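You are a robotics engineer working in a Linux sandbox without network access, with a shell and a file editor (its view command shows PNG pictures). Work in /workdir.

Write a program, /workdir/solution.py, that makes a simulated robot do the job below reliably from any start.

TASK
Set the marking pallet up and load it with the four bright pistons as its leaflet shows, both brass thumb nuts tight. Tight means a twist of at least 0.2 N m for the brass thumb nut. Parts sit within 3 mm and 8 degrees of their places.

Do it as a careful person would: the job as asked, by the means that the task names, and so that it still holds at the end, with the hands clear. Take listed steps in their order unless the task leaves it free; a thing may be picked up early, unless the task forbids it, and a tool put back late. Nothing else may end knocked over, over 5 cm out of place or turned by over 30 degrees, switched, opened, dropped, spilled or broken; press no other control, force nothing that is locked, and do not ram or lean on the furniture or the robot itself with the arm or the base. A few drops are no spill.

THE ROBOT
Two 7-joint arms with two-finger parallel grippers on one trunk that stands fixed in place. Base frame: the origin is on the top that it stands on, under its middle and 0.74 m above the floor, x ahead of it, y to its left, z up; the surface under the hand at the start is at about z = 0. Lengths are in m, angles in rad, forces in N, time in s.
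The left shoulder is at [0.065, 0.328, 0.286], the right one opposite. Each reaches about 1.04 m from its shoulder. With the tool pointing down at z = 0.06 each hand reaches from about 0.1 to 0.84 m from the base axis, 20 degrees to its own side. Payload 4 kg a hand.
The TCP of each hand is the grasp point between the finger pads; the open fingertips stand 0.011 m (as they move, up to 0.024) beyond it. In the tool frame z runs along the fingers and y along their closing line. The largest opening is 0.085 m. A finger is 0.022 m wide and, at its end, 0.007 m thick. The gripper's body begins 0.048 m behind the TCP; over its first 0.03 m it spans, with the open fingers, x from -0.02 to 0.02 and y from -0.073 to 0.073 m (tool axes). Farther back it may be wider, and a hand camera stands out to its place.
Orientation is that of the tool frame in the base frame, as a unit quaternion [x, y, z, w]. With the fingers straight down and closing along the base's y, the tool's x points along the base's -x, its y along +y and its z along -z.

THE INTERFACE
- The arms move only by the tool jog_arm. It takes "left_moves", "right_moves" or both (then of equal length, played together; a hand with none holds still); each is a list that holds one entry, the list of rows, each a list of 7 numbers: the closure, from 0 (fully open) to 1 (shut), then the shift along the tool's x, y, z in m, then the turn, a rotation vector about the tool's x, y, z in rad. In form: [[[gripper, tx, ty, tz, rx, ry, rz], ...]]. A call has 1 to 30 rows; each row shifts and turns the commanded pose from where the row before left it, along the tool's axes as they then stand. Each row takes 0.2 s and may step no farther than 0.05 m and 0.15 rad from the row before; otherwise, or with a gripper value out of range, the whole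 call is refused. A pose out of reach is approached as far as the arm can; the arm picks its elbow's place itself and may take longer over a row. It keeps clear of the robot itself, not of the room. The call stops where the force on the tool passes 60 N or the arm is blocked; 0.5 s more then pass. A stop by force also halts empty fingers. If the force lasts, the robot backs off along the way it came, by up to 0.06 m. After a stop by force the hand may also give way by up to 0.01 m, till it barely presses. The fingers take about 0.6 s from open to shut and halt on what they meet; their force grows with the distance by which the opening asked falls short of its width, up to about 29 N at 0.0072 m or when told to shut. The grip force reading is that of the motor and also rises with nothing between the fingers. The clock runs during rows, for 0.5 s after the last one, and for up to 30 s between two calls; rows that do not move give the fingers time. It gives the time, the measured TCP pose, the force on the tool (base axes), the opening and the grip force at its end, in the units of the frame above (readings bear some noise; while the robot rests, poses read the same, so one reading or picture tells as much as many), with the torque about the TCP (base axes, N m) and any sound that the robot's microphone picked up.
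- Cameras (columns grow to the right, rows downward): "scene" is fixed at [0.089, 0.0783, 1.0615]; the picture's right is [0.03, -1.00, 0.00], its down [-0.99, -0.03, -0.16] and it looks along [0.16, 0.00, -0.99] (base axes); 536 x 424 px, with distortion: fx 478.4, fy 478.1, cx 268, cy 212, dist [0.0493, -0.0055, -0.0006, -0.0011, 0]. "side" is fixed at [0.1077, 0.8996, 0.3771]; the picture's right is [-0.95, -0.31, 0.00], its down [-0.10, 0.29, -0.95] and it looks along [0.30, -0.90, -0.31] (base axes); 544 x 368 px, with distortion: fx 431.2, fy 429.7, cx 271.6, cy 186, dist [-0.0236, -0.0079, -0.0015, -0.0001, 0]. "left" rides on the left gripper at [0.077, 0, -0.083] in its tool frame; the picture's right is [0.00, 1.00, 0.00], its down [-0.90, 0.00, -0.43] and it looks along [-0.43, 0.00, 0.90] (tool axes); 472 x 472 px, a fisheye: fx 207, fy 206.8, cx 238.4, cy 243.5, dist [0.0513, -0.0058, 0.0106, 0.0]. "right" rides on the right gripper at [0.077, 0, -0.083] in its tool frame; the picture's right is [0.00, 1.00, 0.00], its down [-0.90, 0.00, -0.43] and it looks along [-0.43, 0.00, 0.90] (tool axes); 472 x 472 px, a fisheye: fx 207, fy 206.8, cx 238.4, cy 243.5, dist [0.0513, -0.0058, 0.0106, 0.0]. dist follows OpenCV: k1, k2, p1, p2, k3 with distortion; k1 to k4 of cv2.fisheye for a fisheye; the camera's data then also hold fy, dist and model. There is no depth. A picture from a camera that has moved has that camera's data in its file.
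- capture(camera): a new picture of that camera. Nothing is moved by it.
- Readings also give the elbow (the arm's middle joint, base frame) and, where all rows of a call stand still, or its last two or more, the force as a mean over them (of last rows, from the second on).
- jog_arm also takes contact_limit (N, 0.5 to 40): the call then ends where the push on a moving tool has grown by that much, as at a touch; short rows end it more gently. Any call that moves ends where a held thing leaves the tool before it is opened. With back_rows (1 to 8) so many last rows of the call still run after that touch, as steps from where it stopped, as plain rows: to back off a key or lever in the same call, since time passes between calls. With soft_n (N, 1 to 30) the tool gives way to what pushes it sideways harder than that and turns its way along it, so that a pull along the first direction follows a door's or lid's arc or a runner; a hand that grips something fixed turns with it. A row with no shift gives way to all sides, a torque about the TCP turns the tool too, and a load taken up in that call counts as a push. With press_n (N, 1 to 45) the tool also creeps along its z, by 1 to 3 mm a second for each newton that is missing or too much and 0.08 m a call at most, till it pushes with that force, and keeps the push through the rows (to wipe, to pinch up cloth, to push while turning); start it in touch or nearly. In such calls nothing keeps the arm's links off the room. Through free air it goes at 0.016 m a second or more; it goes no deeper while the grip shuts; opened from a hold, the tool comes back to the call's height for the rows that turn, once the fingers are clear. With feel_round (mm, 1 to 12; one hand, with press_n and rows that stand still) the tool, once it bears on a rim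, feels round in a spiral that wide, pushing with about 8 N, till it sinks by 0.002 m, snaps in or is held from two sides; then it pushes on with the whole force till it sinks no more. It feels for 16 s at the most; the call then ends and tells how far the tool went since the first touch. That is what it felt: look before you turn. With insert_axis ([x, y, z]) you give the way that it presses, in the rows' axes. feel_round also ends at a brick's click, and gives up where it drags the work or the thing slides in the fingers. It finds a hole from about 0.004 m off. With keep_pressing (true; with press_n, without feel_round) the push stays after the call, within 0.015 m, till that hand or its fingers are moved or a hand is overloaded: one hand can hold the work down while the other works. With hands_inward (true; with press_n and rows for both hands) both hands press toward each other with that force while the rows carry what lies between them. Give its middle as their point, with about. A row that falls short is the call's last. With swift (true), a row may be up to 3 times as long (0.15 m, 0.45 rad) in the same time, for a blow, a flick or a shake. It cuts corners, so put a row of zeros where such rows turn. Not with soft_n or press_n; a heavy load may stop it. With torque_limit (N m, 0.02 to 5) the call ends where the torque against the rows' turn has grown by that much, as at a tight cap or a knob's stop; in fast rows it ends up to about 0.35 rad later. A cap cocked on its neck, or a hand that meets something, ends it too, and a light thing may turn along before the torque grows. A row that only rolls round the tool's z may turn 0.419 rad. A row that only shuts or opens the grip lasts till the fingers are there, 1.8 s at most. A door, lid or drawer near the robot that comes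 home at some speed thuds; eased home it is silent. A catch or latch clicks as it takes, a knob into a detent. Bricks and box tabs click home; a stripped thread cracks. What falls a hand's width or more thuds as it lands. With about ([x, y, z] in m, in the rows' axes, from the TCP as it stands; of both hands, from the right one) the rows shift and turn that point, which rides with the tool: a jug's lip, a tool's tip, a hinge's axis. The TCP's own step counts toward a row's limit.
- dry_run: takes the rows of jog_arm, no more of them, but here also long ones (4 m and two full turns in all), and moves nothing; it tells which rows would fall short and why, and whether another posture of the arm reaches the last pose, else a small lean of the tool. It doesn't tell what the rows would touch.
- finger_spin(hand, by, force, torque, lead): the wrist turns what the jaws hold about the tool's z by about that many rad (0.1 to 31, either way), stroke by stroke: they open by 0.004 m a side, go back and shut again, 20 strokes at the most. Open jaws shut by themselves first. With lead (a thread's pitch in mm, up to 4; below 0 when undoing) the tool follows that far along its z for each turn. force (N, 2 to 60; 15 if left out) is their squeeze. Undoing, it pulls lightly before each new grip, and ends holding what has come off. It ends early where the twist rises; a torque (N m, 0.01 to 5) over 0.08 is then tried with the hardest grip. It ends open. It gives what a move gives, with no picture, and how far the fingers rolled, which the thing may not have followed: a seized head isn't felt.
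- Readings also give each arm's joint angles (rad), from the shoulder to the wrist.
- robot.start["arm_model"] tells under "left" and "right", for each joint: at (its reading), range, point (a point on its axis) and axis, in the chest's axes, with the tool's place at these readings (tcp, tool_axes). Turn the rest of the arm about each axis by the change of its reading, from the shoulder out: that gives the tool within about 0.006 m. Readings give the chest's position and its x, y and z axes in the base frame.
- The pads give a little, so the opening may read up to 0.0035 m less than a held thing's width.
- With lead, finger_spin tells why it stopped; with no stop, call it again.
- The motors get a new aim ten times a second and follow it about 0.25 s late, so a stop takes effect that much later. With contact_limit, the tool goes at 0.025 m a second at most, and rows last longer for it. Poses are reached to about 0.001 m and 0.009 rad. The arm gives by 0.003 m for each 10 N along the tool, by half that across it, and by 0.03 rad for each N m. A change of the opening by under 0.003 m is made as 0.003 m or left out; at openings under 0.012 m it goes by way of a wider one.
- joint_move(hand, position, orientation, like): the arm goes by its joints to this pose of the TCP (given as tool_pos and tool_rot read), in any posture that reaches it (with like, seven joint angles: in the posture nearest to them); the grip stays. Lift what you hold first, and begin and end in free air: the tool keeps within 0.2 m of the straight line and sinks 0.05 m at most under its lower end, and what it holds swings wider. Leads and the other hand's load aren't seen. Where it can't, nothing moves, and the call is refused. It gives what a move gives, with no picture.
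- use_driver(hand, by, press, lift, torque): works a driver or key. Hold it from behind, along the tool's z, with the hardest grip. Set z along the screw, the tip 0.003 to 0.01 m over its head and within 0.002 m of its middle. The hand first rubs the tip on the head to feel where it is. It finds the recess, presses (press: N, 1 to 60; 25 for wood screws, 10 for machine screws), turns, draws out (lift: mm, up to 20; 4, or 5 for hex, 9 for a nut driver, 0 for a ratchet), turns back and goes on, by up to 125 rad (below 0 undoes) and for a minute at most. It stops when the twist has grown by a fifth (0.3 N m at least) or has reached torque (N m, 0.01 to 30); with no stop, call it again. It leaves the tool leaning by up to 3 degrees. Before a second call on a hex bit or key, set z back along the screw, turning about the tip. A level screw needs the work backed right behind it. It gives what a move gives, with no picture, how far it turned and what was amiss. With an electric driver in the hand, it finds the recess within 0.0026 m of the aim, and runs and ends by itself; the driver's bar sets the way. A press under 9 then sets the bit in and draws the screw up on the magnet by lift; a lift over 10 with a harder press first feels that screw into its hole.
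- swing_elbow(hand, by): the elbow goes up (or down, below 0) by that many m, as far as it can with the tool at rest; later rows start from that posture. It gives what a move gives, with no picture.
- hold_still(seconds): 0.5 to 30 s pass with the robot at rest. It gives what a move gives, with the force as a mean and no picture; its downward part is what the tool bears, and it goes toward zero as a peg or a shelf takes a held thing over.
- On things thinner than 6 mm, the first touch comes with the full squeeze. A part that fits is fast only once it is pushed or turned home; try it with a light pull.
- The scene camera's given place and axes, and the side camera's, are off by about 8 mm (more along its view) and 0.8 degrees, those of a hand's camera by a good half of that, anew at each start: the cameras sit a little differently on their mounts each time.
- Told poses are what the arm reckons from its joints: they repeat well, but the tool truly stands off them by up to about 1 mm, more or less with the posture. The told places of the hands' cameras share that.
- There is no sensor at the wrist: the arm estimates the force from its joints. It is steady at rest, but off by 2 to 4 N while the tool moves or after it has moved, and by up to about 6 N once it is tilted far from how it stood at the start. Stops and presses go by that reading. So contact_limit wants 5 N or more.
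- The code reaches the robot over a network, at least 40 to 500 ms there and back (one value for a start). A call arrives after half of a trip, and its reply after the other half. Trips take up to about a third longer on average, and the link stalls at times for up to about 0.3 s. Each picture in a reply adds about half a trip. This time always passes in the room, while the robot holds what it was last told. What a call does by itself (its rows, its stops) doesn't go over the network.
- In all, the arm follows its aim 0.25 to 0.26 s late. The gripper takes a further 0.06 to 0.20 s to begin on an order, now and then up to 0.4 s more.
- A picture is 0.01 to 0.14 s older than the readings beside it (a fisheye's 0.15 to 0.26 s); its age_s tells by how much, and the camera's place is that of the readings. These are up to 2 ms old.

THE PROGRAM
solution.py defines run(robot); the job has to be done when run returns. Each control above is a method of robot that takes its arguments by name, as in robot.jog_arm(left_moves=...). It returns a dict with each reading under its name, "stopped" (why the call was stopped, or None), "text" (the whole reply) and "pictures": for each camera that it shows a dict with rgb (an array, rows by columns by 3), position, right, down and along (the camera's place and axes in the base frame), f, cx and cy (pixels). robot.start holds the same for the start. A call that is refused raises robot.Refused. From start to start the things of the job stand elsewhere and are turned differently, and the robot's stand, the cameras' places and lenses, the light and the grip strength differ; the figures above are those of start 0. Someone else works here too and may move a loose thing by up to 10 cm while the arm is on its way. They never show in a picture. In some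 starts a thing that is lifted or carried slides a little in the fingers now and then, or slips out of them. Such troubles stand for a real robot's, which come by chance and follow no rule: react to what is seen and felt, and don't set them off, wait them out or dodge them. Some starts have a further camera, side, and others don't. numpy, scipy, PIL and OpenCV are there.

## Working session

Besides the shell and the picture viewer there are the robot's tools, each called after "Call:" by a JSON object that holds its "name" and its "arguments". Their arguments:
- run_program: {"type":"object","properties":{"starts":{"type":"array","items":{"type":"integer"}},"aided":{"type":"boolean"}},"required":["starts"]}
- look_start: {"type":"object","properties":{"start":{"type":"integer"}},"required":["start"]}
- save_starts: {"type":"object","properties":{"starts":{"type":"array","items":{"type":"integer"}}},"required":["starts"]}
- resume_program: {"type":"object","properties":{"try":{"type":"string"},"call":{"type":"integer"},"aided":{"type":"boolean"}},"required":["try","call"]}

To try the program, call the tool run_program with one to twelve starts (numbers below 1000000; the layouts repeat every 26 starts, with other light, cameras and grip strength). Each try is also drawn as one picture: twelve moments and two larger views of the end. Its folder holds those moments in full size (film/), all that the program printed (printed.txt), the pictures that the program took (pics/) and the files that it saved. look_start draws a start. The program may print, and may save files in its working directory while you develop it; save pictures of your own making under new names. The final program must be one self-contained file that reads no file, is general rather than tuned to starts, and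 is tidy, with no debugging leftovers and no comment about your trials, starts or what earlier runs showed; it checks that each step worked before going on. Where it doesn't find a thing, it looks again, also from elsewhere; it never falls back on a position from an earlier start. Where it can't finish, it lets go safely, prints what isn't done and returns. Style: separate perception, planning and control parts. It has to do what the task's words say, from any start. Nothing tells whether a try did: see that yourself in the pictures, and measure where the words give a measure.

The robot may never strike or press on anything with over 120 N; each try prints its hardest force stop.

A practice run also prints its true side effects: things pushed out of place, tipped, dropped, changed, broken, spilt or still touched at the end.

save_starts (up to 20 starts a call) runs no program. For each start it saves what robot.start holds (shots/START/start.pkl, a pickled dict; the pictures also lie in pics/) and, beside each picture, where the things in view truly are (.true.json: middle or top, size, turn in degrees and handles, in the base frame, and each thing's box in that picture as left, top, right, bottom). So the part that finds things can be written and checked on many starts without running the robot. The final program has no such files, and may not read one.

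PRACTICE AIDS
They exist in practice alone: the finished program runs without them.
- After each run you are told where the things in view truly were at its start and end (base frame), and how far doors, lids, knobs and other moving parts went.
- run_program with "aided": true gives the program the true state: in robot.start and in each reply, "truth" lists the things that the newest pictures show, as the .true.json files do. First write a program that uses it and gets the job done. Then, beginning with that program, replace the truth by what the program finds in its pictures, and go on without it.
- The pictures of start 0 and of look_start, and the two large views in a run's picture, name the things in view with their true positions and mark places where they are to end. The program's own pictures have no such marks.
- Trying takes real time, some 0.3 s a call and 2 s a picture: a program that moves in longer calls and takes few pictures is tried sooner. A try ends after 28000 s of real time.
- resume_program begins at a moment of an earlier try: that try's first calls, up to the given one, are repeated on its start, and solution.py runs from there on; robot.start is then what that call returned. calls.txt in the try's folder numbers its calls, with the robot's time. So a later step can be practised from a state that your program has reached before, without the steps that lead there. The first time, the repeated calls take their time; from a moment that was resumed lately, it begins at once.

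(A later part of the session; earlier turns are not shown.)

```bash
cd /workdir; cat src/58_scene.py
```

```text
WORK_LENGTH = 0.95    # of the bench, from its end; beyond lies another job's place


class Scene:
    """What is known of the bench, kept up to date from the hands' pictures."""

    def __init__(self):
        self.views, self.parts, self.leaflets = [], [], []
        self.pallet = self.kit = self.bench_end = self.changed = None
        self.clutter, self.ground = Solid(), Ground()
        self.leads, self.upset, self.begun, self.epoch = [], {PIN}, set(), 0

    def read_layout(self, views):
        """Finds the things that stay where they are; what a picture doesn't show is kept."""
        if self.pallet is None:
            fits = [find_pallet(view) for view in views]
            fit = max(fits, key=lambda f: f.support * min(1, f.counts[0] / 400))
            if fit.support < 0.6 or fit.counts[0] < 300:
                return
            self.pallet = levelled(fit.frame)
        kit = find_kit(views, self.pallet)
        self.kit = self.kit if kit is None else kit
        self.leaflets = find_leaflets(views) or self.leaflets
        beyond = (self.pallet if self.kit is None else self.kit)[1, 3] + 0.08
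        self.bench_end = find_bench_end(views, beyond) or self.bench_end or beyond

    def middle(self):
        """The middle of the work place."""
        return np.mean([frame[:3, 3] for _, frame in self.boards()], axis=0)

    def expect_change(self, point, kind):
        """Notes that things near a point may no longer lie as they were seen, and that a kind may have fallen."""
        self.changed, self.epoch, self.leads = np.array(point) * [1, 1, 0], len(self.views), []
        self.upset.add(kind)

    def boards(self):
        return [(model, frame) for model, frame in ((PALLET, self.pallet), (KIT, self.kit)) if frame is not None]

    def furniture(self):
        things = self.boards() + [(LEAFLET, frame) for frame in self.leaflets]
        return joined(model.solid.moved(frame) for model, frame in things)

    def room(self):
        """The bench top, the wall behind the leaflets, and what lies unseen beyond both ends of the work place."""
        wall, end = min([frame[0, 3] for frame in self.leaflets], default=0.55) / MM + 190, self.bench_end / MM
        return (block((-1500, 1500), (-2000, 2000), (-200, 0)) + block((wall, 1500), (-2000, 2000), (0, 2000))
                + block((-900, 50), (end, 2000), (0, 2000)) + self.stands()
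                + block((170, 1500), (-2000, end - WORK_LENGTH / MM - 60), (0, 160)))

    def stands(self):
        return joined(LEAFLET_STAND.moved(frame) for frame in self.leaflets)

    def obstacles(self, but=None):
        return self.room() + self.furniture() + self.clutter + self.solids(but)

    def solids(self, but=None):
        return joined(part.solid for part in self.parts if part is not but)

    def sight(self, view, but=None):
        """A picture with all that may hide something in it."""
        return view, view.blockers + self.furniture().grown(-0.7 * MM) + self.solids(but).grown(-0.3 * MM)

    def levels_under(self, start, ray, but=None, doubt=0.015):
        """The heights of the tops on which a thing along a ray may stand; the mask plate has holes."""
        plates = [(model.blob.moved(frame), 2 * doubt) for model, frame in self.boards()]
        plates += [(part.solid[1:], np.inf) for part in self.parts if part.kind is MASK and part is not but]
        levels = [0.0]
        for plate, margin in plates:
            centre, axes, half = plate.centre[0], plate.axes[0], plate.half[0]
            point = start + ray * (centre[2] + half[2] + 0.02 - start[2]) / ray[2]
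            inside = np.min((half - np.abs((point - centre) @ axes))[:2])
            if inside > -doubt:
                levels = [centre[2] + half[2]] + levels * int(inside < margin)
        return levels

    def stands_firm(self, kind, frame, known):
        """Whether a level pose is at one of a kind's places, or else stands on or in the top under it."""
        if any(norm((self.pallet @ goal - frame)[:3, 3] * [1, 1, 0.5]) < 0.006 for goal in kind.goals):
            return True
        feet = frame[2, 3], apply(frame, kind.model.hull)[:, 2].min()
        levels = self.levels_under(apply(frame, kind.look(tilt_of(frame)).middle), -Z, known, 0.003)
        return np.abs(np.subtract.outer(feet, levels)).min() < 1.5 * MM

    def loose(self, kind):
        return [part for part in self.parts if part.kind is kind and part.goal is None]

    def missing(self, kind):
        return sum(part.kind is kind and part.trusted for part in self.parts) < len(kind.goals)

    def hints(self, kinds, near):
        """Points worth a close look for some kinds, the best first, each with the doubtful part there, if any."""
        colours = {kind.model.colour for kind in kinds}
        hints = [(part.score, part.kind.model.colour, part.middle, part)
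                 for part in self.parts if part.kind in kinds and not part.trusted]
        hints += [(LIKELY, colour, point, None) for colour, point in self.leads if colour in colours]
        hints = [(score - 0.3 * norm(point - near), *rest, point, part) for score, *rest, point, part in hints]
        return [(point, part) for worth, colour, point, part in sorted(hints, key=lambda hint: -hint[0])
                if worth > LIKELY or colour in BRIGHT]

    def open_goals(self, kind):
        return [goal for goal in kind.goals if all(part.goal is not goal for part in self.parts)]

    def next_kind(self):
        """The kind of the leaflet's first step that is still to do."""
        return next((kind for kind in STEPS if self.open_goals(kind)), None)

    def claim_goal(self, part):
        """Counts a part as seated if it is seen in one of its open places; a pin has to pass through a tab too."""
        for goal in self.open_goals(part.kind):
            distance, angle = part.kind.mismatch(part.frame, self.pallet @ goal)
            if (part.score > LIKELY and distance < 0.0025 and angle < 0.12
                    and (part.kind is not PIN or norm(self.tab_offset(goal)) < 0.0025)):
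                part.goal = goal
                self.begun.add(part.kind)

    def notice_seated(self, part):
        """Counts a part that shows in its place as seated; a nut counts only once it is felt to be tight."""
        if part.kind is not NUT:
            self.claim_goal(part)

    def stud_under(self, part):
        """The place of the stud on which a nut sits that is still to be tightened, if it does."""
        for goal in self.open_goals(NUT) if part.kind is NUT and not part.fallen else ():
            offset = (part.frame - self.pallet @ goal)[:3, 3]
            if norm(offset[:2]) < 0.008 and offset[2] > -0.004:
                return goal
        return None

    def strays(self):
        """Loose parts that lie on the pallet."""
        plate = PALLET.solid[:1].moved(self.pallet)
        return [part for part in self.parts if part.goal is None and part.score > LIKELY
                and plate.distance(part.middle * [1, 1, 0] + 0.01 * Z) < 0.002]

    def witnesses(self, part, view):
        """The sharpest earlier pictures that show a place from other sides than this one does."""
        point, chosen = part.middle, [view]
        earlier = [v for v in self.views[part.since:] if v is not view and v.pixel_size(point) < 2.2 * MM]
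        for other in sorted(earlier[-40:], key=lambda v: v.pixel_size(point)):
            if (all(unit(point - other.eye) @ unit(point - v.eye) < 0.97 for v in chosen)
                    and other.sees(point) and other.blockers.entry(other.eye, point) > 1):
                chosen.append(other)
        return chosen[1:3]

    def refine(self, part, view, known=None):
        """A part fitted to a picture, and to earlier ones as far as they agree."""
        kind, model = part.kind, part.model
        reaches = (9, 6) * (model in kind.looks[:1]) + (4, 3, 2, 1.5)
        sights = [self.sight(v, known) for v in [view] + self.witnesses(part, view)]
        frame = part.frame
        fit = fit_edges(model, frame, sights[:1], part.spread, reaches)
        if fit.supports[0] > 0.35 and len(sights) > 1:
            joint = fit_edges(model, fit.frame if part.spread is STEADY else frame, sights, part.spread, reaches)
            if joint.supports[0] > fit.supports[0] - 0.08:
                fit = joint
        strain = 0.0
        if part.spread is STEADY:
            middle = apply(fit.frame, model.middle)
            strain = 0.3 * ramp(abs(middle[2] - part.middle[2]), 0.003, 0.007)
            fit.frame = turned(fit.frame, swing(fit.frame[:3, :3] @ frame[2, :3], Z), middle)
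            fit.frame[2, 3] = frame[2, 3]
            strain += 0.3 * (not self.stands_firm(kind, fit.frame, known))
        elif fit.supports[0] > 0.35:
            fit = self.rested(model, fit, sights[:len(fit.supports)], known)
        agreeing = sum(max(0, support - 0.4) for support in fit.supports[1:])
        strain += 0.3 * wrong_end(kind, fit.frame, *sights[0])
        score = fit.supports[0] + 0.15 * agreeing + 0.03 * (part.spread is STEADY) - strain
        if kind in PISTONS:
            masks = joined(mask.solid for mask in self.loose(MASK))
            score = piston_score(kind, fit.frame, sights, score, masks.distance(fit.frame[:3, 3] * [1, 1, 0]) < 0.005)
        if kind is SLEEVE:
            outline, _ = match_outlines(view, model, fit.frame[None], sights[0][1], self.lookalikes("dark", known))
            score *= ramp(outline[0], 0.15, 0.6)
        if tilt_of(fit.frame) > FALLEN:
            score -= 0.2 * ramp(abs(self.clearance(apply(fit.frame, model.hull), known)), 0.003, 0.01)
        if kind in SPIGOTS:
            without_tab = model.hull[model.hull[:, 1] > -0.03]
            score -= 0.25 * ramp(self.clearance(apply(fit.frame, without_tab), known), 0.006, 0.012)
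        return Part(kind, fit.frame, part.spread, score, part.since, view.pixel_size(part.middle), None, fit.counts[0])

    def orient(self, part, view, known=None):
        """Settles what a part's outline leaves open: where a piston's bore points, which end of the key is its top."""
        model, point = part.kind.model, part.middle
        if part.kind is KEY and part.fallen:
            if sum(lettering(part.frame, *self.sight(v, known)) for v in [view] + self.witnesses(part, view)) < 0:
                part.frame = turned(part.frame, turn(part.frame[:3, 1], np.pi), point)
        if part.kind in PISTONS and not part.fallen:
            views = [v for v in self.views[part.since:] if v.sees(point) and v.blockers.entry(v.eye, point) > 1]
            views.sort(key=lambda v: -norm(np.cross(unit(v.eye - point), part.frame[:3, 2])) / v.pixel_size(point))
            sights = [self.sight(v, known) for v in views[:8]]
            sights = [s for s in sights if fit_edges(model, part.frame, [s], STEADY, ()).support > 0.4]
            angle, part.bore = bore_angle(part.kind, part.frame, sights)
            part.frame = part.frame @ flat_pose(0, 0, 0, angle * (part.bore > 0))

    def clearance(self, hull, known):
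        """How far a thing with this hull would float over all that could bear it, or else sink into it."""
        firm = joined(p.solid for p in self.parts if (p.goal is not None or p.kind is MASK) and p is not known)
        return (self.room() + self.furniture() + firm).distance(hull).min()

    def rested(self, model, fit, sights, known):
        """A fit slid along the line of sight till it touches what lies under it, if the pictures agree."""
        view = sights[0][0]
        ray = unit(apply(fit.frame, model.middle) - view.eye)
        lowest = apply(fit.frame, model.hull)[:, 2].min()
        drop = min((level - lowest for level in self.levels_under(view.eye, ray, known)), key=abs)
        again = fit_edges(model, shifted(fit.frame, ray * drop / ray[2]), sights, (3, 3, 0.2, 1.5, 1.5, 5), (2, 1.5))
        return again if again.support > fit.support - 0.04 else fit

    def seats_near(self, kind, view, ray):
        """The open places of a kind that lie along a ray."""
        frames = [self.pallet @ goal for goal in self.open_goals(kind)]
        return [frame for frame in frames
                if norm(np.cross(apply(frame, kind.model.middle) - view.eye, ray)) < kind.model.blob_radius]

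    def guesses(self, kind, tilts, view, ray, known):
        """Poses of a kind, at some tilts, whose outlines match what is seen along a ray."""
        fallen, (_, blockers) = tilts[0] > 0, self.sight(view, known)
        model, turns = kind.look(math.radians(tilts[0])), resting_turns(kind, tilts)
        lookalikes = self.lookalikes(model.colour, known)
        matches = [match_outlines(view, model, resting_poses(model, turns, view, ray, level), blockers, lookalikes)
                   for level in self.levels_under(view.eye, ray, known)]
        scores, frames = (np.concatenate(values) for values in zip(*matches))
        seats = self.seats_near(kind, view, ray) if kind in (self.next_kind(), *self.begun) and not fallen else []
        return best_outlines(kind, scores, frames, 10 if fallen else 4) + [(SURE, frame) for frame in seats]

    def identify(self, view, ray, colour, known=None, tracked=None):
        """The part of this colour that best explains what is seen along a ray, if any does.

        Of two poses that fit alike, the one that accounts for more edges is the better. A kind that
        nothing has upset is taken to be fallen only if it fits much better so. On the crowded
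        pallet a slender part may also be propped up half way.
        """
        kinds = [kind for kind in STEPS if kind.model.colour == colour and self.open_goals(kind)]
        found, since = [tracked] * bool(tracked), known.since if known else self.epoch
        attitudes = [(tilts, kind) for kind in kinds for tilts in kind.attitudes]
        if np.isfinite(PALLET.bulk.moved(self.pallet).grown(0.01).entry(view.eye, view.eye + ray)):
            attitudes += [((45,), kind) for kind in kinds if kind in SLENDER]
        for tilts, kind in sorted(attitudes, key=lambda pair: pair[0]):
            fallen = tilts[0] > 0
            if fallen and kind not in self.upset and any(part.score > CERTAIN for part in found):
                continue
            for i, (outline, frame) in enumerate(self.guesses(kind, tilts, view, ray, known)):
                rests = np.abs(frame[2, :3]).max() > 0.999 or kind.is_round
                for spread in [STEADY] * int(rests) + [LEANING] * int(not rests or fallen and i < 2):
                    part = self.refine(Part(kind, frame, spread, since=since), view, known)
                    part.score = 0.75 * part.score + 0.25 * outline - fallen * (0.03 if kind in self.upset else 0.1)
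                    found.append(part)
        found = [part for part in found if part.score > LIKELY]
        return max(found, default=None, key=lambda part: part.score * (
            1 + part.edges / max(other.edges for other in found if other.kind is part.kind)))

    def lookalikes(self, colour, but=None):
        """Known things that show the same colour; of the mask plate only the handle does."""
        solid = joined(part.solid[:1] if part.kind is MASK else part.solid
                       for part in self.parts if part is not but and part.kind.model.colour == colour)
        if colour in SEATS:
            solid += joined(rod(41, (0, 1), x, y) for x, y in SEATS[colour]).moved(self.pallet)
        return solid

    def unexplained(self, view, colour, but=None):
        """Rays through the middles of the patches of a colour that nothing known accounts for."""
        mask = (view.layer(colour) * view.unblocked() > 0.5).astype(np.uint8)
        rays = view.rays(np.stack([columns, rows], axis=-1))
        spots = view.eye + rays * (-view.eye[2] / np.minimum(rays[:, 2:], -0.3))
        beyond = 0.0 if colour == "dark" else 0.06
        keep = (rays[:, 2] < -0.3) & (-beyond < self.bench_end - spots[:, 1])
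        keep &= self.bench_end - spots[:, 1] < WORK_LENGTH
        keep &= (spots[:, 0] > -0.04 - 2 * beyond) & (spots[:, 0] < 0.8)
        hiding = self.lookalikes(colour, but) + self.stands()
        hiding += self.furniture() if colour == "silver" else Solid()
        if colour == "dark":
            hiding += joined(solid.moved(frame) for model, frame in self.boards() for _, solid in model.paints[1:])
            hiding += joined(part.solid for part in self.loose(MASK))
        keep[keep] = np.isinf(hiding.grown(2 * MM).entry(view.eye, spots[keep]))
        mask[rows[~keep], columns[~keep]] = 0
        _, _, stats, centres = cv2.connectedComponentsWithStats(mask)
        radii = [kind.model.blob_radius for kind in STEPS if kind.model.colour == colour]
        found = []
        for area, ray in zip(stats[1:, cv2.CC_STAT_AREA], view.rays(centres[1:])):
            grain = view.pixel_size(view.eye + ray * (0.02 - view.eye[2]) / ray[2])
            if grain < 2.4 * MM and 0.4 * min(radii) < grain * math.sqrt(area) < 2.6 * max(radii):
                found.append(ray)
        return found

    def in_sight(self, view, part):
        _, blockers = self.sight(view, part)
        points = apply(part.frame, part.model.blob.grown(-MM).hull().reshape(-1, 3))
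        points = points[points[:, 2] >= np.median(points[:, 2]) - MM]
        clear = view.sample(view.unblocked(), view.project(points)) > 0.99
        return np.mean(clear & (blockers.entry(view.eye, points) > 1)) > 0.75

    def update(self, view, focus=None, enough=np.inf):
        """Checks the loose parts in a new picture and looks for missing ones.

        The part in focus is identified afresh, unless it fits well enough where it was.
        """
        self.views.append(view)
        for part in [p for p in self.parts if p.goal is None]:
            if part is focus:
                self.recheck(part, view, enough, False)
            elif view.pixel_size(part.middle) < max(MM, 0.8 * part.grain) and self.in_sight(view, part):
                stands = part.spread is STEADY and not part.fallen
                self.recheck(part, view, CERTAIN if stands else np.inf, part.score > SURE)
        self.find_missing(view)
        fixed = self.furniture() + self.stands()
        self.ground.note(view, fixed + joined(part.solid for part in self.parts if part.trusted))
        self.clutter = self.ground.clutter(self.bench_end, fixed + self.solids())

    def find_missing(self, view):
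        """Adds the missing parts that a picture shows; a bright patch that matches none is kept as a lead."""
        self.leads = [(colour, point) for colour, point in self.leads if self.solids().distance(point) > 0.015]
        for colour in dict.fromkeys(kind.model.colour for kind in STEPS if self.missing(kind)):
            for ray in self.unexplained(view, colour):
                part = self.identify(view, ray, colour)
                if part and (self.solids() + self.stands()).distance(part.middle) > 2 * MM:
                    self.orient(part, view)
                    self.parts.append(part)
                    self.notice_seated(part)
                elif not part and colour in BRIGHT:
                    self.leads.append((colour, view.eye + ray * (0.02 - view.eye[2]) / ray[2]))
        self.parts = [part for part in self.parts if part.trusted or self.missing(part.kind)]

    def recheck(self, part, view, enough, spared):
        """Fits a part anew; one that isn't confirmed is forgotten, or only doubted if it is to be spared."""
        seen = self.refine(part, view, part)
        if seen.score < enough:
            colour, ray = part.kind.model.colour, unit(part.middle - view.eye)
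            if seen.score < SURE:
                patches = [other for other in self.unexplained(view, colour, part)
                           if norm(np.cross(other, part.middle - view.eye)) < 0.025]
                ray = max(patches, key=ray.dot, default=ray)
            seen = self.identify(view, ray, colour, part, seen) or seen
        if seen.score > LIKELY:
            self.orient(seen, view, part)
            vars(part).update(vars(seen))
            self.notice_seated(part)
        elif spared:
            part.score = SURE
        else:
            self.parts.remove(part)

    def check_seated(self, views):
        """Forgets the seated parts that these pictures should show in their places and don't."""
        for part in [p for p in self.parts if p.goal is not None]:
            sights = [self.sight(view, part) for view in views if self.in_sight(view, part)]
            if sights:
                fits = [fit_edges(part.kind.model, shifted(part.frame, lift * MM * Z), sights, SEATED, (4, 3, 2, 1.5))
                        for lift in (0, 5, 10)]
                best = max(fits, key=lambda fit: fit.support + 0.08 * (fit is fits[0]))
                distance, _ = part.kind.mismatch(best.frame, self.pallet @ part.goal)
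                if (max(best.supports) + FAINT * (part.kind in PISTONS) < LIKELY
                        or distance > 0.003 and best.support > FAIR):
                    self.parts.remove(part)

    def loaded_pallet(self):
        """The pallet and what is seated on it as one model, for the load hides many of the pallet's own edges."""
        paints, bulk = list(PALLET.paints), PALLET.bulk
        for part in [p for p in self.parts if p.goal is not None]:
            frame = inverse(self.pallet) @ part.frame
            if part.kind in PISTONS:
                bulk += part.kind.model.solid.moved(frame).grown(MM)
            else:
                paints += [(colour, solid.moved(frame)) for colour, solid in part.kind.model.paints]
        return Model(paints, PALLET.marks, PALLET.spacing / MM, bulk)

    def fit_pallet(self, model, view, frame, reaches):
        loose = joined(part.solid for part in self.parts if part.goal is None).grown(0.5 * MM)
        return fit_edges(model, frame, [(view, view.blockers + loose)], (4, 4, 0.4, 0.1, 0.1, 2), reaches)

    def follow_pallet(self, view):
        """Fits the pallet in a new picture; small differences are mostly the arm's errors and count only in part."""
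        model = self.loaded_pallet()
        fit = self.fit_pallet(model, view, self.pallet, (3, 2, 1.5, 1.5))
        if fit.counts[0] > 60 and fit.support < FAIR:
            anew = levelled(find_pallet(view).frame)
            anew = anew @ flat_pose(0, 0, 0, np.pi * (anew[:, 0] @ self.pallet[:, 0] < 0))
            fits = [self.fit_pallet(model, view, frame, (6, 4, 3, 2, 1.5)) for frame in (self.pallet, anew)]
            fit = max([fit] + [f for f in fits if f.counts[0] > 60], key=lambda f: f.support)
        if fit.counts[0] > 60 and fit.support > FAIR:
            distance, _ = gap(fit.frame, self.pallet)
            moved = distance > 1.5 * MM and fit.support > self.fit_pallet(model, view, self.pallet, ()).support + 0.2
            self.set_pallet(between(self.pallet, fit.frame, 1.0 if moved else 0.4 * min(1, MM / distance)))

    def set_pallet(self, frame):
        frame = levelled(frame)
        for part in self.parts:
            if part.goal is not None:
                part.frame = frame @ inverse(self.pallet) @ part.frame
        self.pallet = frame

    @staticmethod
    def find_held(view, kind, tool, hold, gripped, pivot):
        """Where a held part sits in the tool's axes; since it was gripped it may have slid or swung between the pads."""
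        sights, fits = [(view, view.blockers)], []
        axes, lean = swing(tool[:3, 2], -Z) @ tool[:3, :3], np.pi - tilt_of(tool)
        for swung in (0, -7, 7, -16, 16, -28, 28):
            guesses = [turned(gripped, turn(Y, math.radians(swung)), pivot)] if swung else [hold, gripped]
            spread = (0.35 + lean, 0.5, 1.5, 0.3, 3 if swung else 0.7, 1.5)
            for guess, slid in itertools.product(guesses, (0, 3, 6, 10)):
                fit = fit_edges(kind.model, shifted(tool @ guess, -slid * MM * Z), sights, spread, (4, 3, 2, 1.5), axes)
                if not fits or fit.support > (0.7 if swung else FAIR):
                    doubt = 0.05 * bool(slid) + 0.04 * bool(swung) + 0.35 * gap(fit.frame, tool @ gripped)[1]
                    fits.append((fit.support - doubt, fit))
            merit, best = max(fits, key=lambda option: option[0])
            if merit > (SURE if swung else LIKELY):
                break
        return Fit(inverse(tool) @ best.frame, best.supports, best.counts)

    def find_seated(self, view, kind, frame, known=None):
        """A part at the pose in which it was put down."""
        sight, spread = self.sight(view, known), STEADY if tilt_of(frame) < 0.1 else LEANING
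        fit = fit_edges(kind.model, frame, [sight], SEATED, (3, 2, 1.5))
        score = fit.support + FAINT * (kind in PISTONS) - 0.3 * wrong_end(kind, fit.frame, *sight)
        return Part(kind, fit.frame, spread, score, len(self.views), view.pixel_size(frame[:3, 3]))

    def spigot_at(self, goal):
        """The seated spigot whose tab belongs over one of the pins' places."""
        spigots = [part for part in self.parts if part.kind in SPIGOTS and part.goal is not None]
        return next((part for part in spigots if norm((part.goal - goal)[:2, 3]) < 0.05), None)

    def tab_offset(self, goal):
        """How far the hole in a spigot's tab is from the pallet's hole under a pin's place."""
        spigot = self.spigot_at(goal)
        if spigot is None:
            return np.ones(3)
        return (apply(spigot.frame, np.array(TAB_HOLE) * MM) - apply(self.pallet, goal[:3, 3])) * [1, 1, 0]

    def follow_tab(self, view, goal):
        """Fits the turn of the spigot at a pin's place, which is free till it is pinned."""
        part = self.spigot_at(goal)
        seat, sights = self.pallet @ part.goal, [self.sight(view, part)]
        guesses = [part.kind.twin(seat, part.frame, True), *(seat @ pose(matrix=turn(Z, np.radians(range(-35, 36, 7)))))]
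        fits = [fit_edges(part.kind.model, guess, sights, (0.3, 0.3, 0.2, 0.1, 0.1, 4), (4, 3, 2, 1.5))
                for guess in guesses]
        best = max(fits, key=lambda fit: fit.support + 0.04 * (fit is fits[0]))
        if best.support > LIKELY:
            part.frame = best.frame
```

```bash
cd /workdir; cat src/75_scout.py src/90_job.py src/70_arm.py
```

```text
# ======================================================================================
# Control: getting about and looking
# ======================================================================================

CALIBRATION_VIEWS = ((0.36, 0, 0, (0, 0)), (0.25, -70, 0, (0, 22)), (0.19, -150, 0, (-12, 0)),
                     (0.25, 0, -15, (10, 0)), (0.25, 70, 0, (0, -22)))
INSPECTION_VIEWS = ((0.24, 0, 0, (0, 24)), (0.24, 0, 0, (0, -24)))
PLAIN_BORE = 0.6


class Scout:
    """Takes the arms through free space, and keeps the scene up to date from their cameras."""

    def __init__(self, robot):
        self.rig, self.scene = Rig(robot), Scene()
        self.cameras = list(robot.start["pictures"])
        self.first_views = [self.rig.view(picture) for picture in robot.start["pictures"].values()]
        self.arm = None

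    def planner(self, arm, but=None):
        other = self.rig.other(arm)
        solid = self.scene.obstacles(but) + self.rig.stand + other.solid(other.rest)
        return Planner(arm.chain, solid, arm.posture)

    def reach(self, arm, posture):
        """Takes an arm to a posture by a free route; tells whether it got there."""
        for _ in range(3):
            solid = self.scene.obstacles() + self.rig.stand + self.rig.other(arm).solid()
            route = Space(arm.chain, solid).route(arm.posture, posture, arm.balls())
            if route is not None and arm.follow(route):
                return True
            self.check_load(arm)
            if arm.tool[2, 3] < 2 * CARRY_HEIGHT:
                arm.rise(0.03, step=0.005, contact_limit=12)
            elif route is None:
                break
        return False

    def go(self, arm, posture):
        if not self.reach(arm, posture):
            raise Trouble("found no way for the arm")
        self.check_load(arm)

    def check_load(self, arm):
        if arm.has_lost_load():
            kind, arm.kind = arm.kind, None
            self.scene.expect_change(arm.tool[:3, 3], kind)
            raise Trouble(f"the {kind.name} slipped out of the fingers")

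    def park(self, arm):
        if travel(arm.posture, arm.rest) > 0.1:
            self.go(arm, arm.rest)

    def employ(self, arm):
        """Clears the way for one arm, and measures its camera if that is still to do."""
        self.park(self.rig.other(arm))
        if arm.mount is None:
            self.calibrate(arm)
        self.arm = arm

    def view_from(self, arm, point, distance, **wishes):
        """A picture of a point, or None if the arm can't get where it would show it."""
        posture = self.planner(arm).vantage(point, distance, **wishes)
        if posture is None or not self.reach(arm, posture):
            return None
        arm.set_opening(FULL_OPENING)
        return self.rig.look(arm)

    def look_at(self, point, distance, focus=None, **wishes):
        view = self.view_from(self.arm, point, distance, **wishes)
        if view:
            self.scene.update(view, focus if focus and self.scene.in_sight(view, focus) else None)

    def find_bore(self, piston):
        """Looks at a standing piston from the sides, first where its pin bore seems to be, till that shows plainly."""
        facing = self.arm.facing(piston.middle)
        for side in facing + np.radians([45, -45, 90, 0, 70]):
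            if piston.bore >= PLAIN_BORE or piston.fallen or piston not in self.scene.parts:
                return
            side = yaw_of(piston.frame) + np.pi / 2 if piston.bore > 0 else side
            turns = {sign: wrap(side - sign * math.radians(70) - facing, np.pi) for sign in (-1, 1)}
            sign = min(turns, key=lambda sign: abs(turns[sign]))
            self.look_at(piston.middle, 0.2, piston, yaw=facing + turns[sign], bearing=np.radians([-20, sign * 45]))

    def pallet_views(self, arm, layout, offset=0.0):
        """Pictures of the pallet from distances, yaws, pitches and bearings; yaw 0 faces away from the arm."""
        centre = self.scene.pallet[:3, 3]
        views = [self.view_from(arm, centre, distance, yaw=arm.facing(centre) + offset + math.radians(yaw),
                                pitch=math.radians(pitch), bearing=np.radians(bearing))
                 for distance, yaw, pitch, bearing in layout]
        return [view for view in views if view]

    def calibrate(self, arm):
        """Measures a hand's camera on the pallet, and the pallet with it."""
        scene = self.scene
        for offset in (0.0, 0.5, -0.5):
            views = self.pallet_views(arm, CALIBRATION_VIEWS, offset)
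            if len(views) < 3:
                continue
            pallet = scene.pallet if scene.views else levelled(find_pallet(views[0]).frame)
            mount, fit = calibrate([(view, view.blockers + scene.solids()) for view in views], pallet)
            if fit.support > 0.7:
                break
        else:
            raise Trouble(f"the {arm.side} hand's camera could not be measured")
        arm.mount = mount
        scene.set_pallet(fit.frame)
        for view in views:
            view.trust = 1
        if not scene.views:
            scene.read_layout(self.first_views + views)
        for view in views:
            scene.update(view)

    def find_layout(self):
        """Finds the pallet; where the arms may hide it, they are drawn up and aside for another look."""
        self.scene.read_layout(self.first_views)
        for _ in range(2):
            if self.scene.pallet is None:
                for arm in self.rig.arms:
                    arm.jog(shifted(arm.aim, [0, math.copysign(0.1, arm.chain.shoulder[1]), 0.04]), contact_limit=12)
                self.first_views = [self.rig.capture(camera) for camera in self.cameras]
                self.scene.read_layout(self.first_views)
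        if self.scene.pallet is None:
            raise Trouble("found no pallet")

    def survey(self):
        """Finds the pallet, the kit board and all the parts."""
        scene = self.scene
        self.find_layout()
        for arm in self.rig.arms:
            arm.rest = rest_posture(arm.chain, scene.obstacles() + self.rig.stand)
        self.employ(min(self.rig.arms, key=lambda arm: -arm.chain.shoulder[1] * scene.middle()[1]))
        if scene.kit is not None:
            for along in (0.1, -0.06):
                self.look_at(scene.kit[:3, 3] + along * X, 0.26)
        self.search(STEPS, scene.middle())

    def search(self, kinds, near):
        """Follows hints and looks over the bench, from a point outward, till none of some kinds is missing."""
        scene, spots, checked = self.scene, self.scene.ground.spots, []
        wanted = (scene.obstacles()[1:].distance(spots + 0.03 * Z) > 0) & (self.rig.stand.distance(spots) > 0.01)
        wanted &= (spots[..., 1] < scene.bench_end) & (spots[..., 1] > scene.bench_end - WORK_LENGTH + 0.05)
        while missing := [kind for kind in kinds if scene.missing(kind)]:
            hints = [hint for hint in scene.hints(missing, near) if all(norm(hint[0] - p) > 0.04 for p in checked)]
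            if hints:
                point, part = hints[0]
                checked.append(point)
                self.look_at(point, 0.17, part)
            elif (spot := scene.ground.next_search(wanted, near)) is not None:
                self.look_at(spot, 0.27)
            else:
                return

    def inspect(self):
        """Looks at the pallet from two sides, and checks that what was seated still is."""
        square = wrap(yaw_of(self.scene.pallet) + np.pi / 2 - self.arm.facing(self.scene.pallet[:3, 3]), np.pi)
        views = self.pallet_views(self.arm, INSPECTION_VIEWS, square)
        for view in views:
            self.scene.follow_pallet(view)
        self.scene.check_seated(views)
        for view in views:
            self.scene.update(view)
# ======================================================================================
# Control: the job
# ======================================================================================


class Job:
    """Works through the leaflet's steps in their order."""

    def __init__(self, robot):
        self.scout = Scout(robot)
        self.handler, self.scene = Handler(self.scout), self.scout.scene

    def find(self, kind):
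        """The loose parts of a kind, the surest first; looks round where something may have changed."""
        scene, scout = self.scene, self.scout
        changed, scene.changed = scene.changed, None
        if changed is not None and norm(changed[:2] - scene.pallet[:2, 3]) < 0.2:
            scout.inspect()
        if scene.missing(kind):
            scene.ground.searched[:] = False
            if changed is not None:
                scout.look_at(changed, 0.22)
            scout.search([kind], scene.middle() if changed is None else changed)
        least = FAIR if kind.model.colour in BRIGHT else np.inf
        parts = [part for part in scene.loose(kind) if part.trusted or part.score > (least if part.fallen else LIKELY)]
        return sorted(parts, key=lambda part: (not part.trusted, part not in scene.strays(), -part.score))

    def advance(self, kind):
        """Brings one more part of a kind to its place, or nearer to it."""
        parts = self.find(kind)
        if self.scene.next_kind() is not kind:
            return
        if not parts:
            raise Fruitless(f"found no {kind.name}")
        part = parts[0]
        if kind in PISTONS:
            self.scout.find_bore(part)
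        if self.scene.stud_under(part) is not None:
            self.handler.tighten(part)
        elif part in self.scene.loose(kind):
            self.handler.move(part)

    def work(self):
        """Each step gets some spare tries, and the pallet is inspected before the next one begins.

        Any failure only costs tries, for a fit or a plan that breaks down may well work from the next picture.
        """
        tries = {kind: 14 + 2 * len(kind.goals) for kind in STEPS}
        while (kind := self.scene.next_kind()) and tries[kind] > 0:
            tries[kind] -= 1
            try:
                self.advance(kind)
                if not self.scene.open_goals(kind):
                    self.scout.inspect()
            except Exception as failure:
                print(failure)
                tries[kind] -= 3 * isinstance(failure, Fruitless)
                self.free_hands()

    def free_hands(self):
        for arm in self.scout.rig.arms:
            if arm.kind:
                    self.handler.put_aside(arm)

    def finish(self):
        """Lets go, takes the hands away and reports."""
        self.free_hands()
        for arm in self.scout.rig.arms:
            if arm.rest is not None:
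                with contextlib.suppress(Trouble):
                    self.scout.park(arm)
        undone = [f"{len(goals)} x {kind.name}" for kind in STEPS if (goals := self.scene.open_goals(kind))]
        print("Not done: " + ", ".join(undone) if undone else "The pallet is set up and loaded; both nuts are tight.")


def run(robot):
    job = Job(robot)
    try:
        job.scout.survey()
        job.work()
    except Exception as failure:
        print(failure)
    job.finish()
# ======================================================================================
# Control: the arms
# ======================================================================================

LEG, SHORT_LEG = 1.1, 0.09


class Trouble(Exception):
    """A step did not go as planned; it may go better when tried again."""


class Fruitless(Trouble):
    """A long effort came to nothing; it is worth only a few more tries."""


class Arm:
    """One arm's readings and moves, and what it holds."""

    def __init__(self, rig, side, start):
        self.rig, self.side = rig, side
        self.chain = Chain(start["arm_model"][side], start["chest position"])
        self.read(start)
        self.aim, self.closure = self.tool, 0.0
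        self.mount = self.rest = self.kind = self.grip = self.hold = self.gripped = None

    def read(self, reply):
        turn_now = Rotation.from_quat(reply[self.side + "_tool_rot"]).as_matrix()
        self.tool = pose(reply[self.side + "_tool_pos"], turn_now)
        self.posture = np.array(reply[self.side + "_joint angles"], float)
        self.force = np.array(reply[self.side + "_ft_force"], float)
        self.torque = np.array(reply[self.side + "_torque"], float)
        self.opening = float(reply[self.side + "_opening"])

    def solid(self, posture=None):
        if posture is None:
            return arm_solid(self.chain, self.posture) + (hand_solid(self.opening) + fittings()).moved(self.tool)
        hand = hand_solid(FULL_OPENING) + fittings()
        return arm_solid(self.chain, posture) + hand.moved(self.chain.tool(posture))

    def facing(self, point):
        """The yaw that points from this arm's base to a point."""
        return math.atan2(*(point - self.chain.shoulder)[1::-1])

    def load(self):
        return self.kind.model.solid.moved(self.hold) if self.kind else Solid()

    def balls(self):
        """The hand and its load, with room for the load to sway between the pads."""
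        return np.vstack([hand_balls(round(self.opening, 3), 0.012), self.load().balls(0.008) + [0, 0, 0, 0.007]])

    def has_lost_load(self):
        width = self.grip.width if self.kind else 0.0
        return self.opening < min(width - 0.004, 0.6 * width + 0.01)

    def play(self, rows, **options):
        """Plays rows of shifts and turns; gives why they were stopped, if they were."""
        for first in range(0, len(rows), 30):
            moves = [[[self.closure, *map(float, row)] for row in rows[first:first + 30]]]
            reply = self.rig.call("jog_arm", **{self.side + "_moves": moves}, **options)
            if reply["stopped"] or "commanded pose" in reply["text"] or "press_n" in options:
                self.aim = self.tool
                return reply["stopped"] or "the pose was not reached"
        return None

    def jog(self, goal, step=0.03, spin=0.12, pause=0, **options):
        """Goes straight to a pose; gives why it was stopped, if it was."""
        distance, angle = gap(self.aim, goal)
        way = between(self.aim, goal, np.linspace(0, 1, 2 + int(max(distance / step, angle / spin))))
        rows = [(*move[:3, 3], *rotvec(move[:3, :3])) for move in inverse(way[:-1]) @ way[1:]]
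        start, self.aim = self.aim, goal
        stopped = self.play(rows + [np.zeros(6)] * pause, **options)
        if stopped and "row's line" in stopped and distance > MM:
            self.aim = between(start, goal, (self.tool - start)[:3, 3] @ (goal - start)[:3, 3] / distance ** 2)
        return stopped

    def rise(self, height, **options):
        stopped = self.jog(shifted(self.aim, height * Z), **options)
        if height > 0.02 and gap(self.aim, self.tool)[0] > 1.4 * MM:
            self.aim = self.tool
        return stopped

    def set_opening(self, opening):
        self.closure = float(np.clip(1 - opening / FULL_OPENING, 0, 1))
        self.play([np.zeros(6)])

    def follow(self, route):
        """Goes by the joints from posture to posture; tells whether it got there."""
        for posture in route:
            legs = 1 + int(np.abs(posture - self.posture)[:6].max() / LEG)
            if not all(self.move_joints(leg) for leg in np.linspace(self.posture, posture, legs + 1)[1:]):
                return False
        return True

    def move_joints(self, posture, splits=4):
        """One straight move of the joints. If it is refused it is made in halves, and the last bit by rows."""
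        tool = self.chain.tool(posture)
        try:
            stopped = self.rig.call(
                "joint_move", hand=self.side, position=tool[:3, 3].tolist(), like=posture.tolist(),
                orientation=Rotation.from_matrix(tool[:3, :3]).as_quat().tolist())["stopped"]
            self.aim = self.tool if stopped else tool
        except Trouble:
            if travel(posture, self.posture) > SHORT_LEG:
                halves = ((self.posture + posture) / 2, posture)
                return splits > 0 and all(self.move_joints(half, splits - 1) for half in halves)
            stopped = self.jog(tool, step=0.01, contact_limit=12)
        elbows = self.chain.joints(np.array([posture, self.posture]))[1]
        return not stopped and norm(elbows[0] - elbows[1]) < 0.07 and gap(self.tool, tool)[0] < 0.012

    def feel_for_hole(self, force, radius):
        """Presses the held part straight down and feels round till it sinks."""
        self.play([np.zeros(6)] * 2, press_n=force, feel_round=radius / MM, insert_axis=(-self.tool[2, :3]).tolist())

    def spin(self, angle, torque, pitch):
        """Screws what lies between the fingers on; tells whether it came to a stop."""
        reply = self.rig.call("finger_spin", hand=self.side, by=angle, force=15, torque=torque, lead=pitch)
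        self.aim, self.closure = self.tool, 1 - self.opening / FULL_OPENING
        return "twist" in reply["text"]

    def make_room_to_roll(self, angle):
        """Rolls the open hand back if its last joint is too near its limit to roll on by an angle."""
        if self.posture[6] + angle > self.chain.high[6] - 0.1:
            self.jog(self.aim @ flat_pose(0, 0, 0, -angle))


class Rig:
    """The robot: passes calls on, keeps the arms' readings and takes pictures."""

    def __init__(self, robot):
        self.robot = robot
        self.arms = [Arm(self, side, robot.start) for side in ("left", "right")]
        self.stand = stand_solid([arm.chain for arm in self.arms])

    def call(self, name, **arguments):
        try:
            reply = getattr(self.robot, name)(**arguments)
        except self.robot.Refused as refusal:
            raise Trouble(f"the robot refused {name}: {refusal}") from refusal
        for arm in self.arms:
            arm.read(reply)
        return reply

    def other(self, arm):
        return next(other for other in self.arms if other is not arm)

    def view(self, picture):
        body = self.stand + joined(arm.solid() for arm in self.arms)
        return View(picture, body[body.distances(np.array(picture["position"], float)) > 0.012])

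    def capture(self, camera):
        return self.view(self.robot.capture(camera=camera)["pictures"][camera])

    def look(self, arm):
        view = self.capture(arm.side)
        if arm.mount is not None:
            view.frame, view.trust = view.told @ arm.mount, 1
        return view
```

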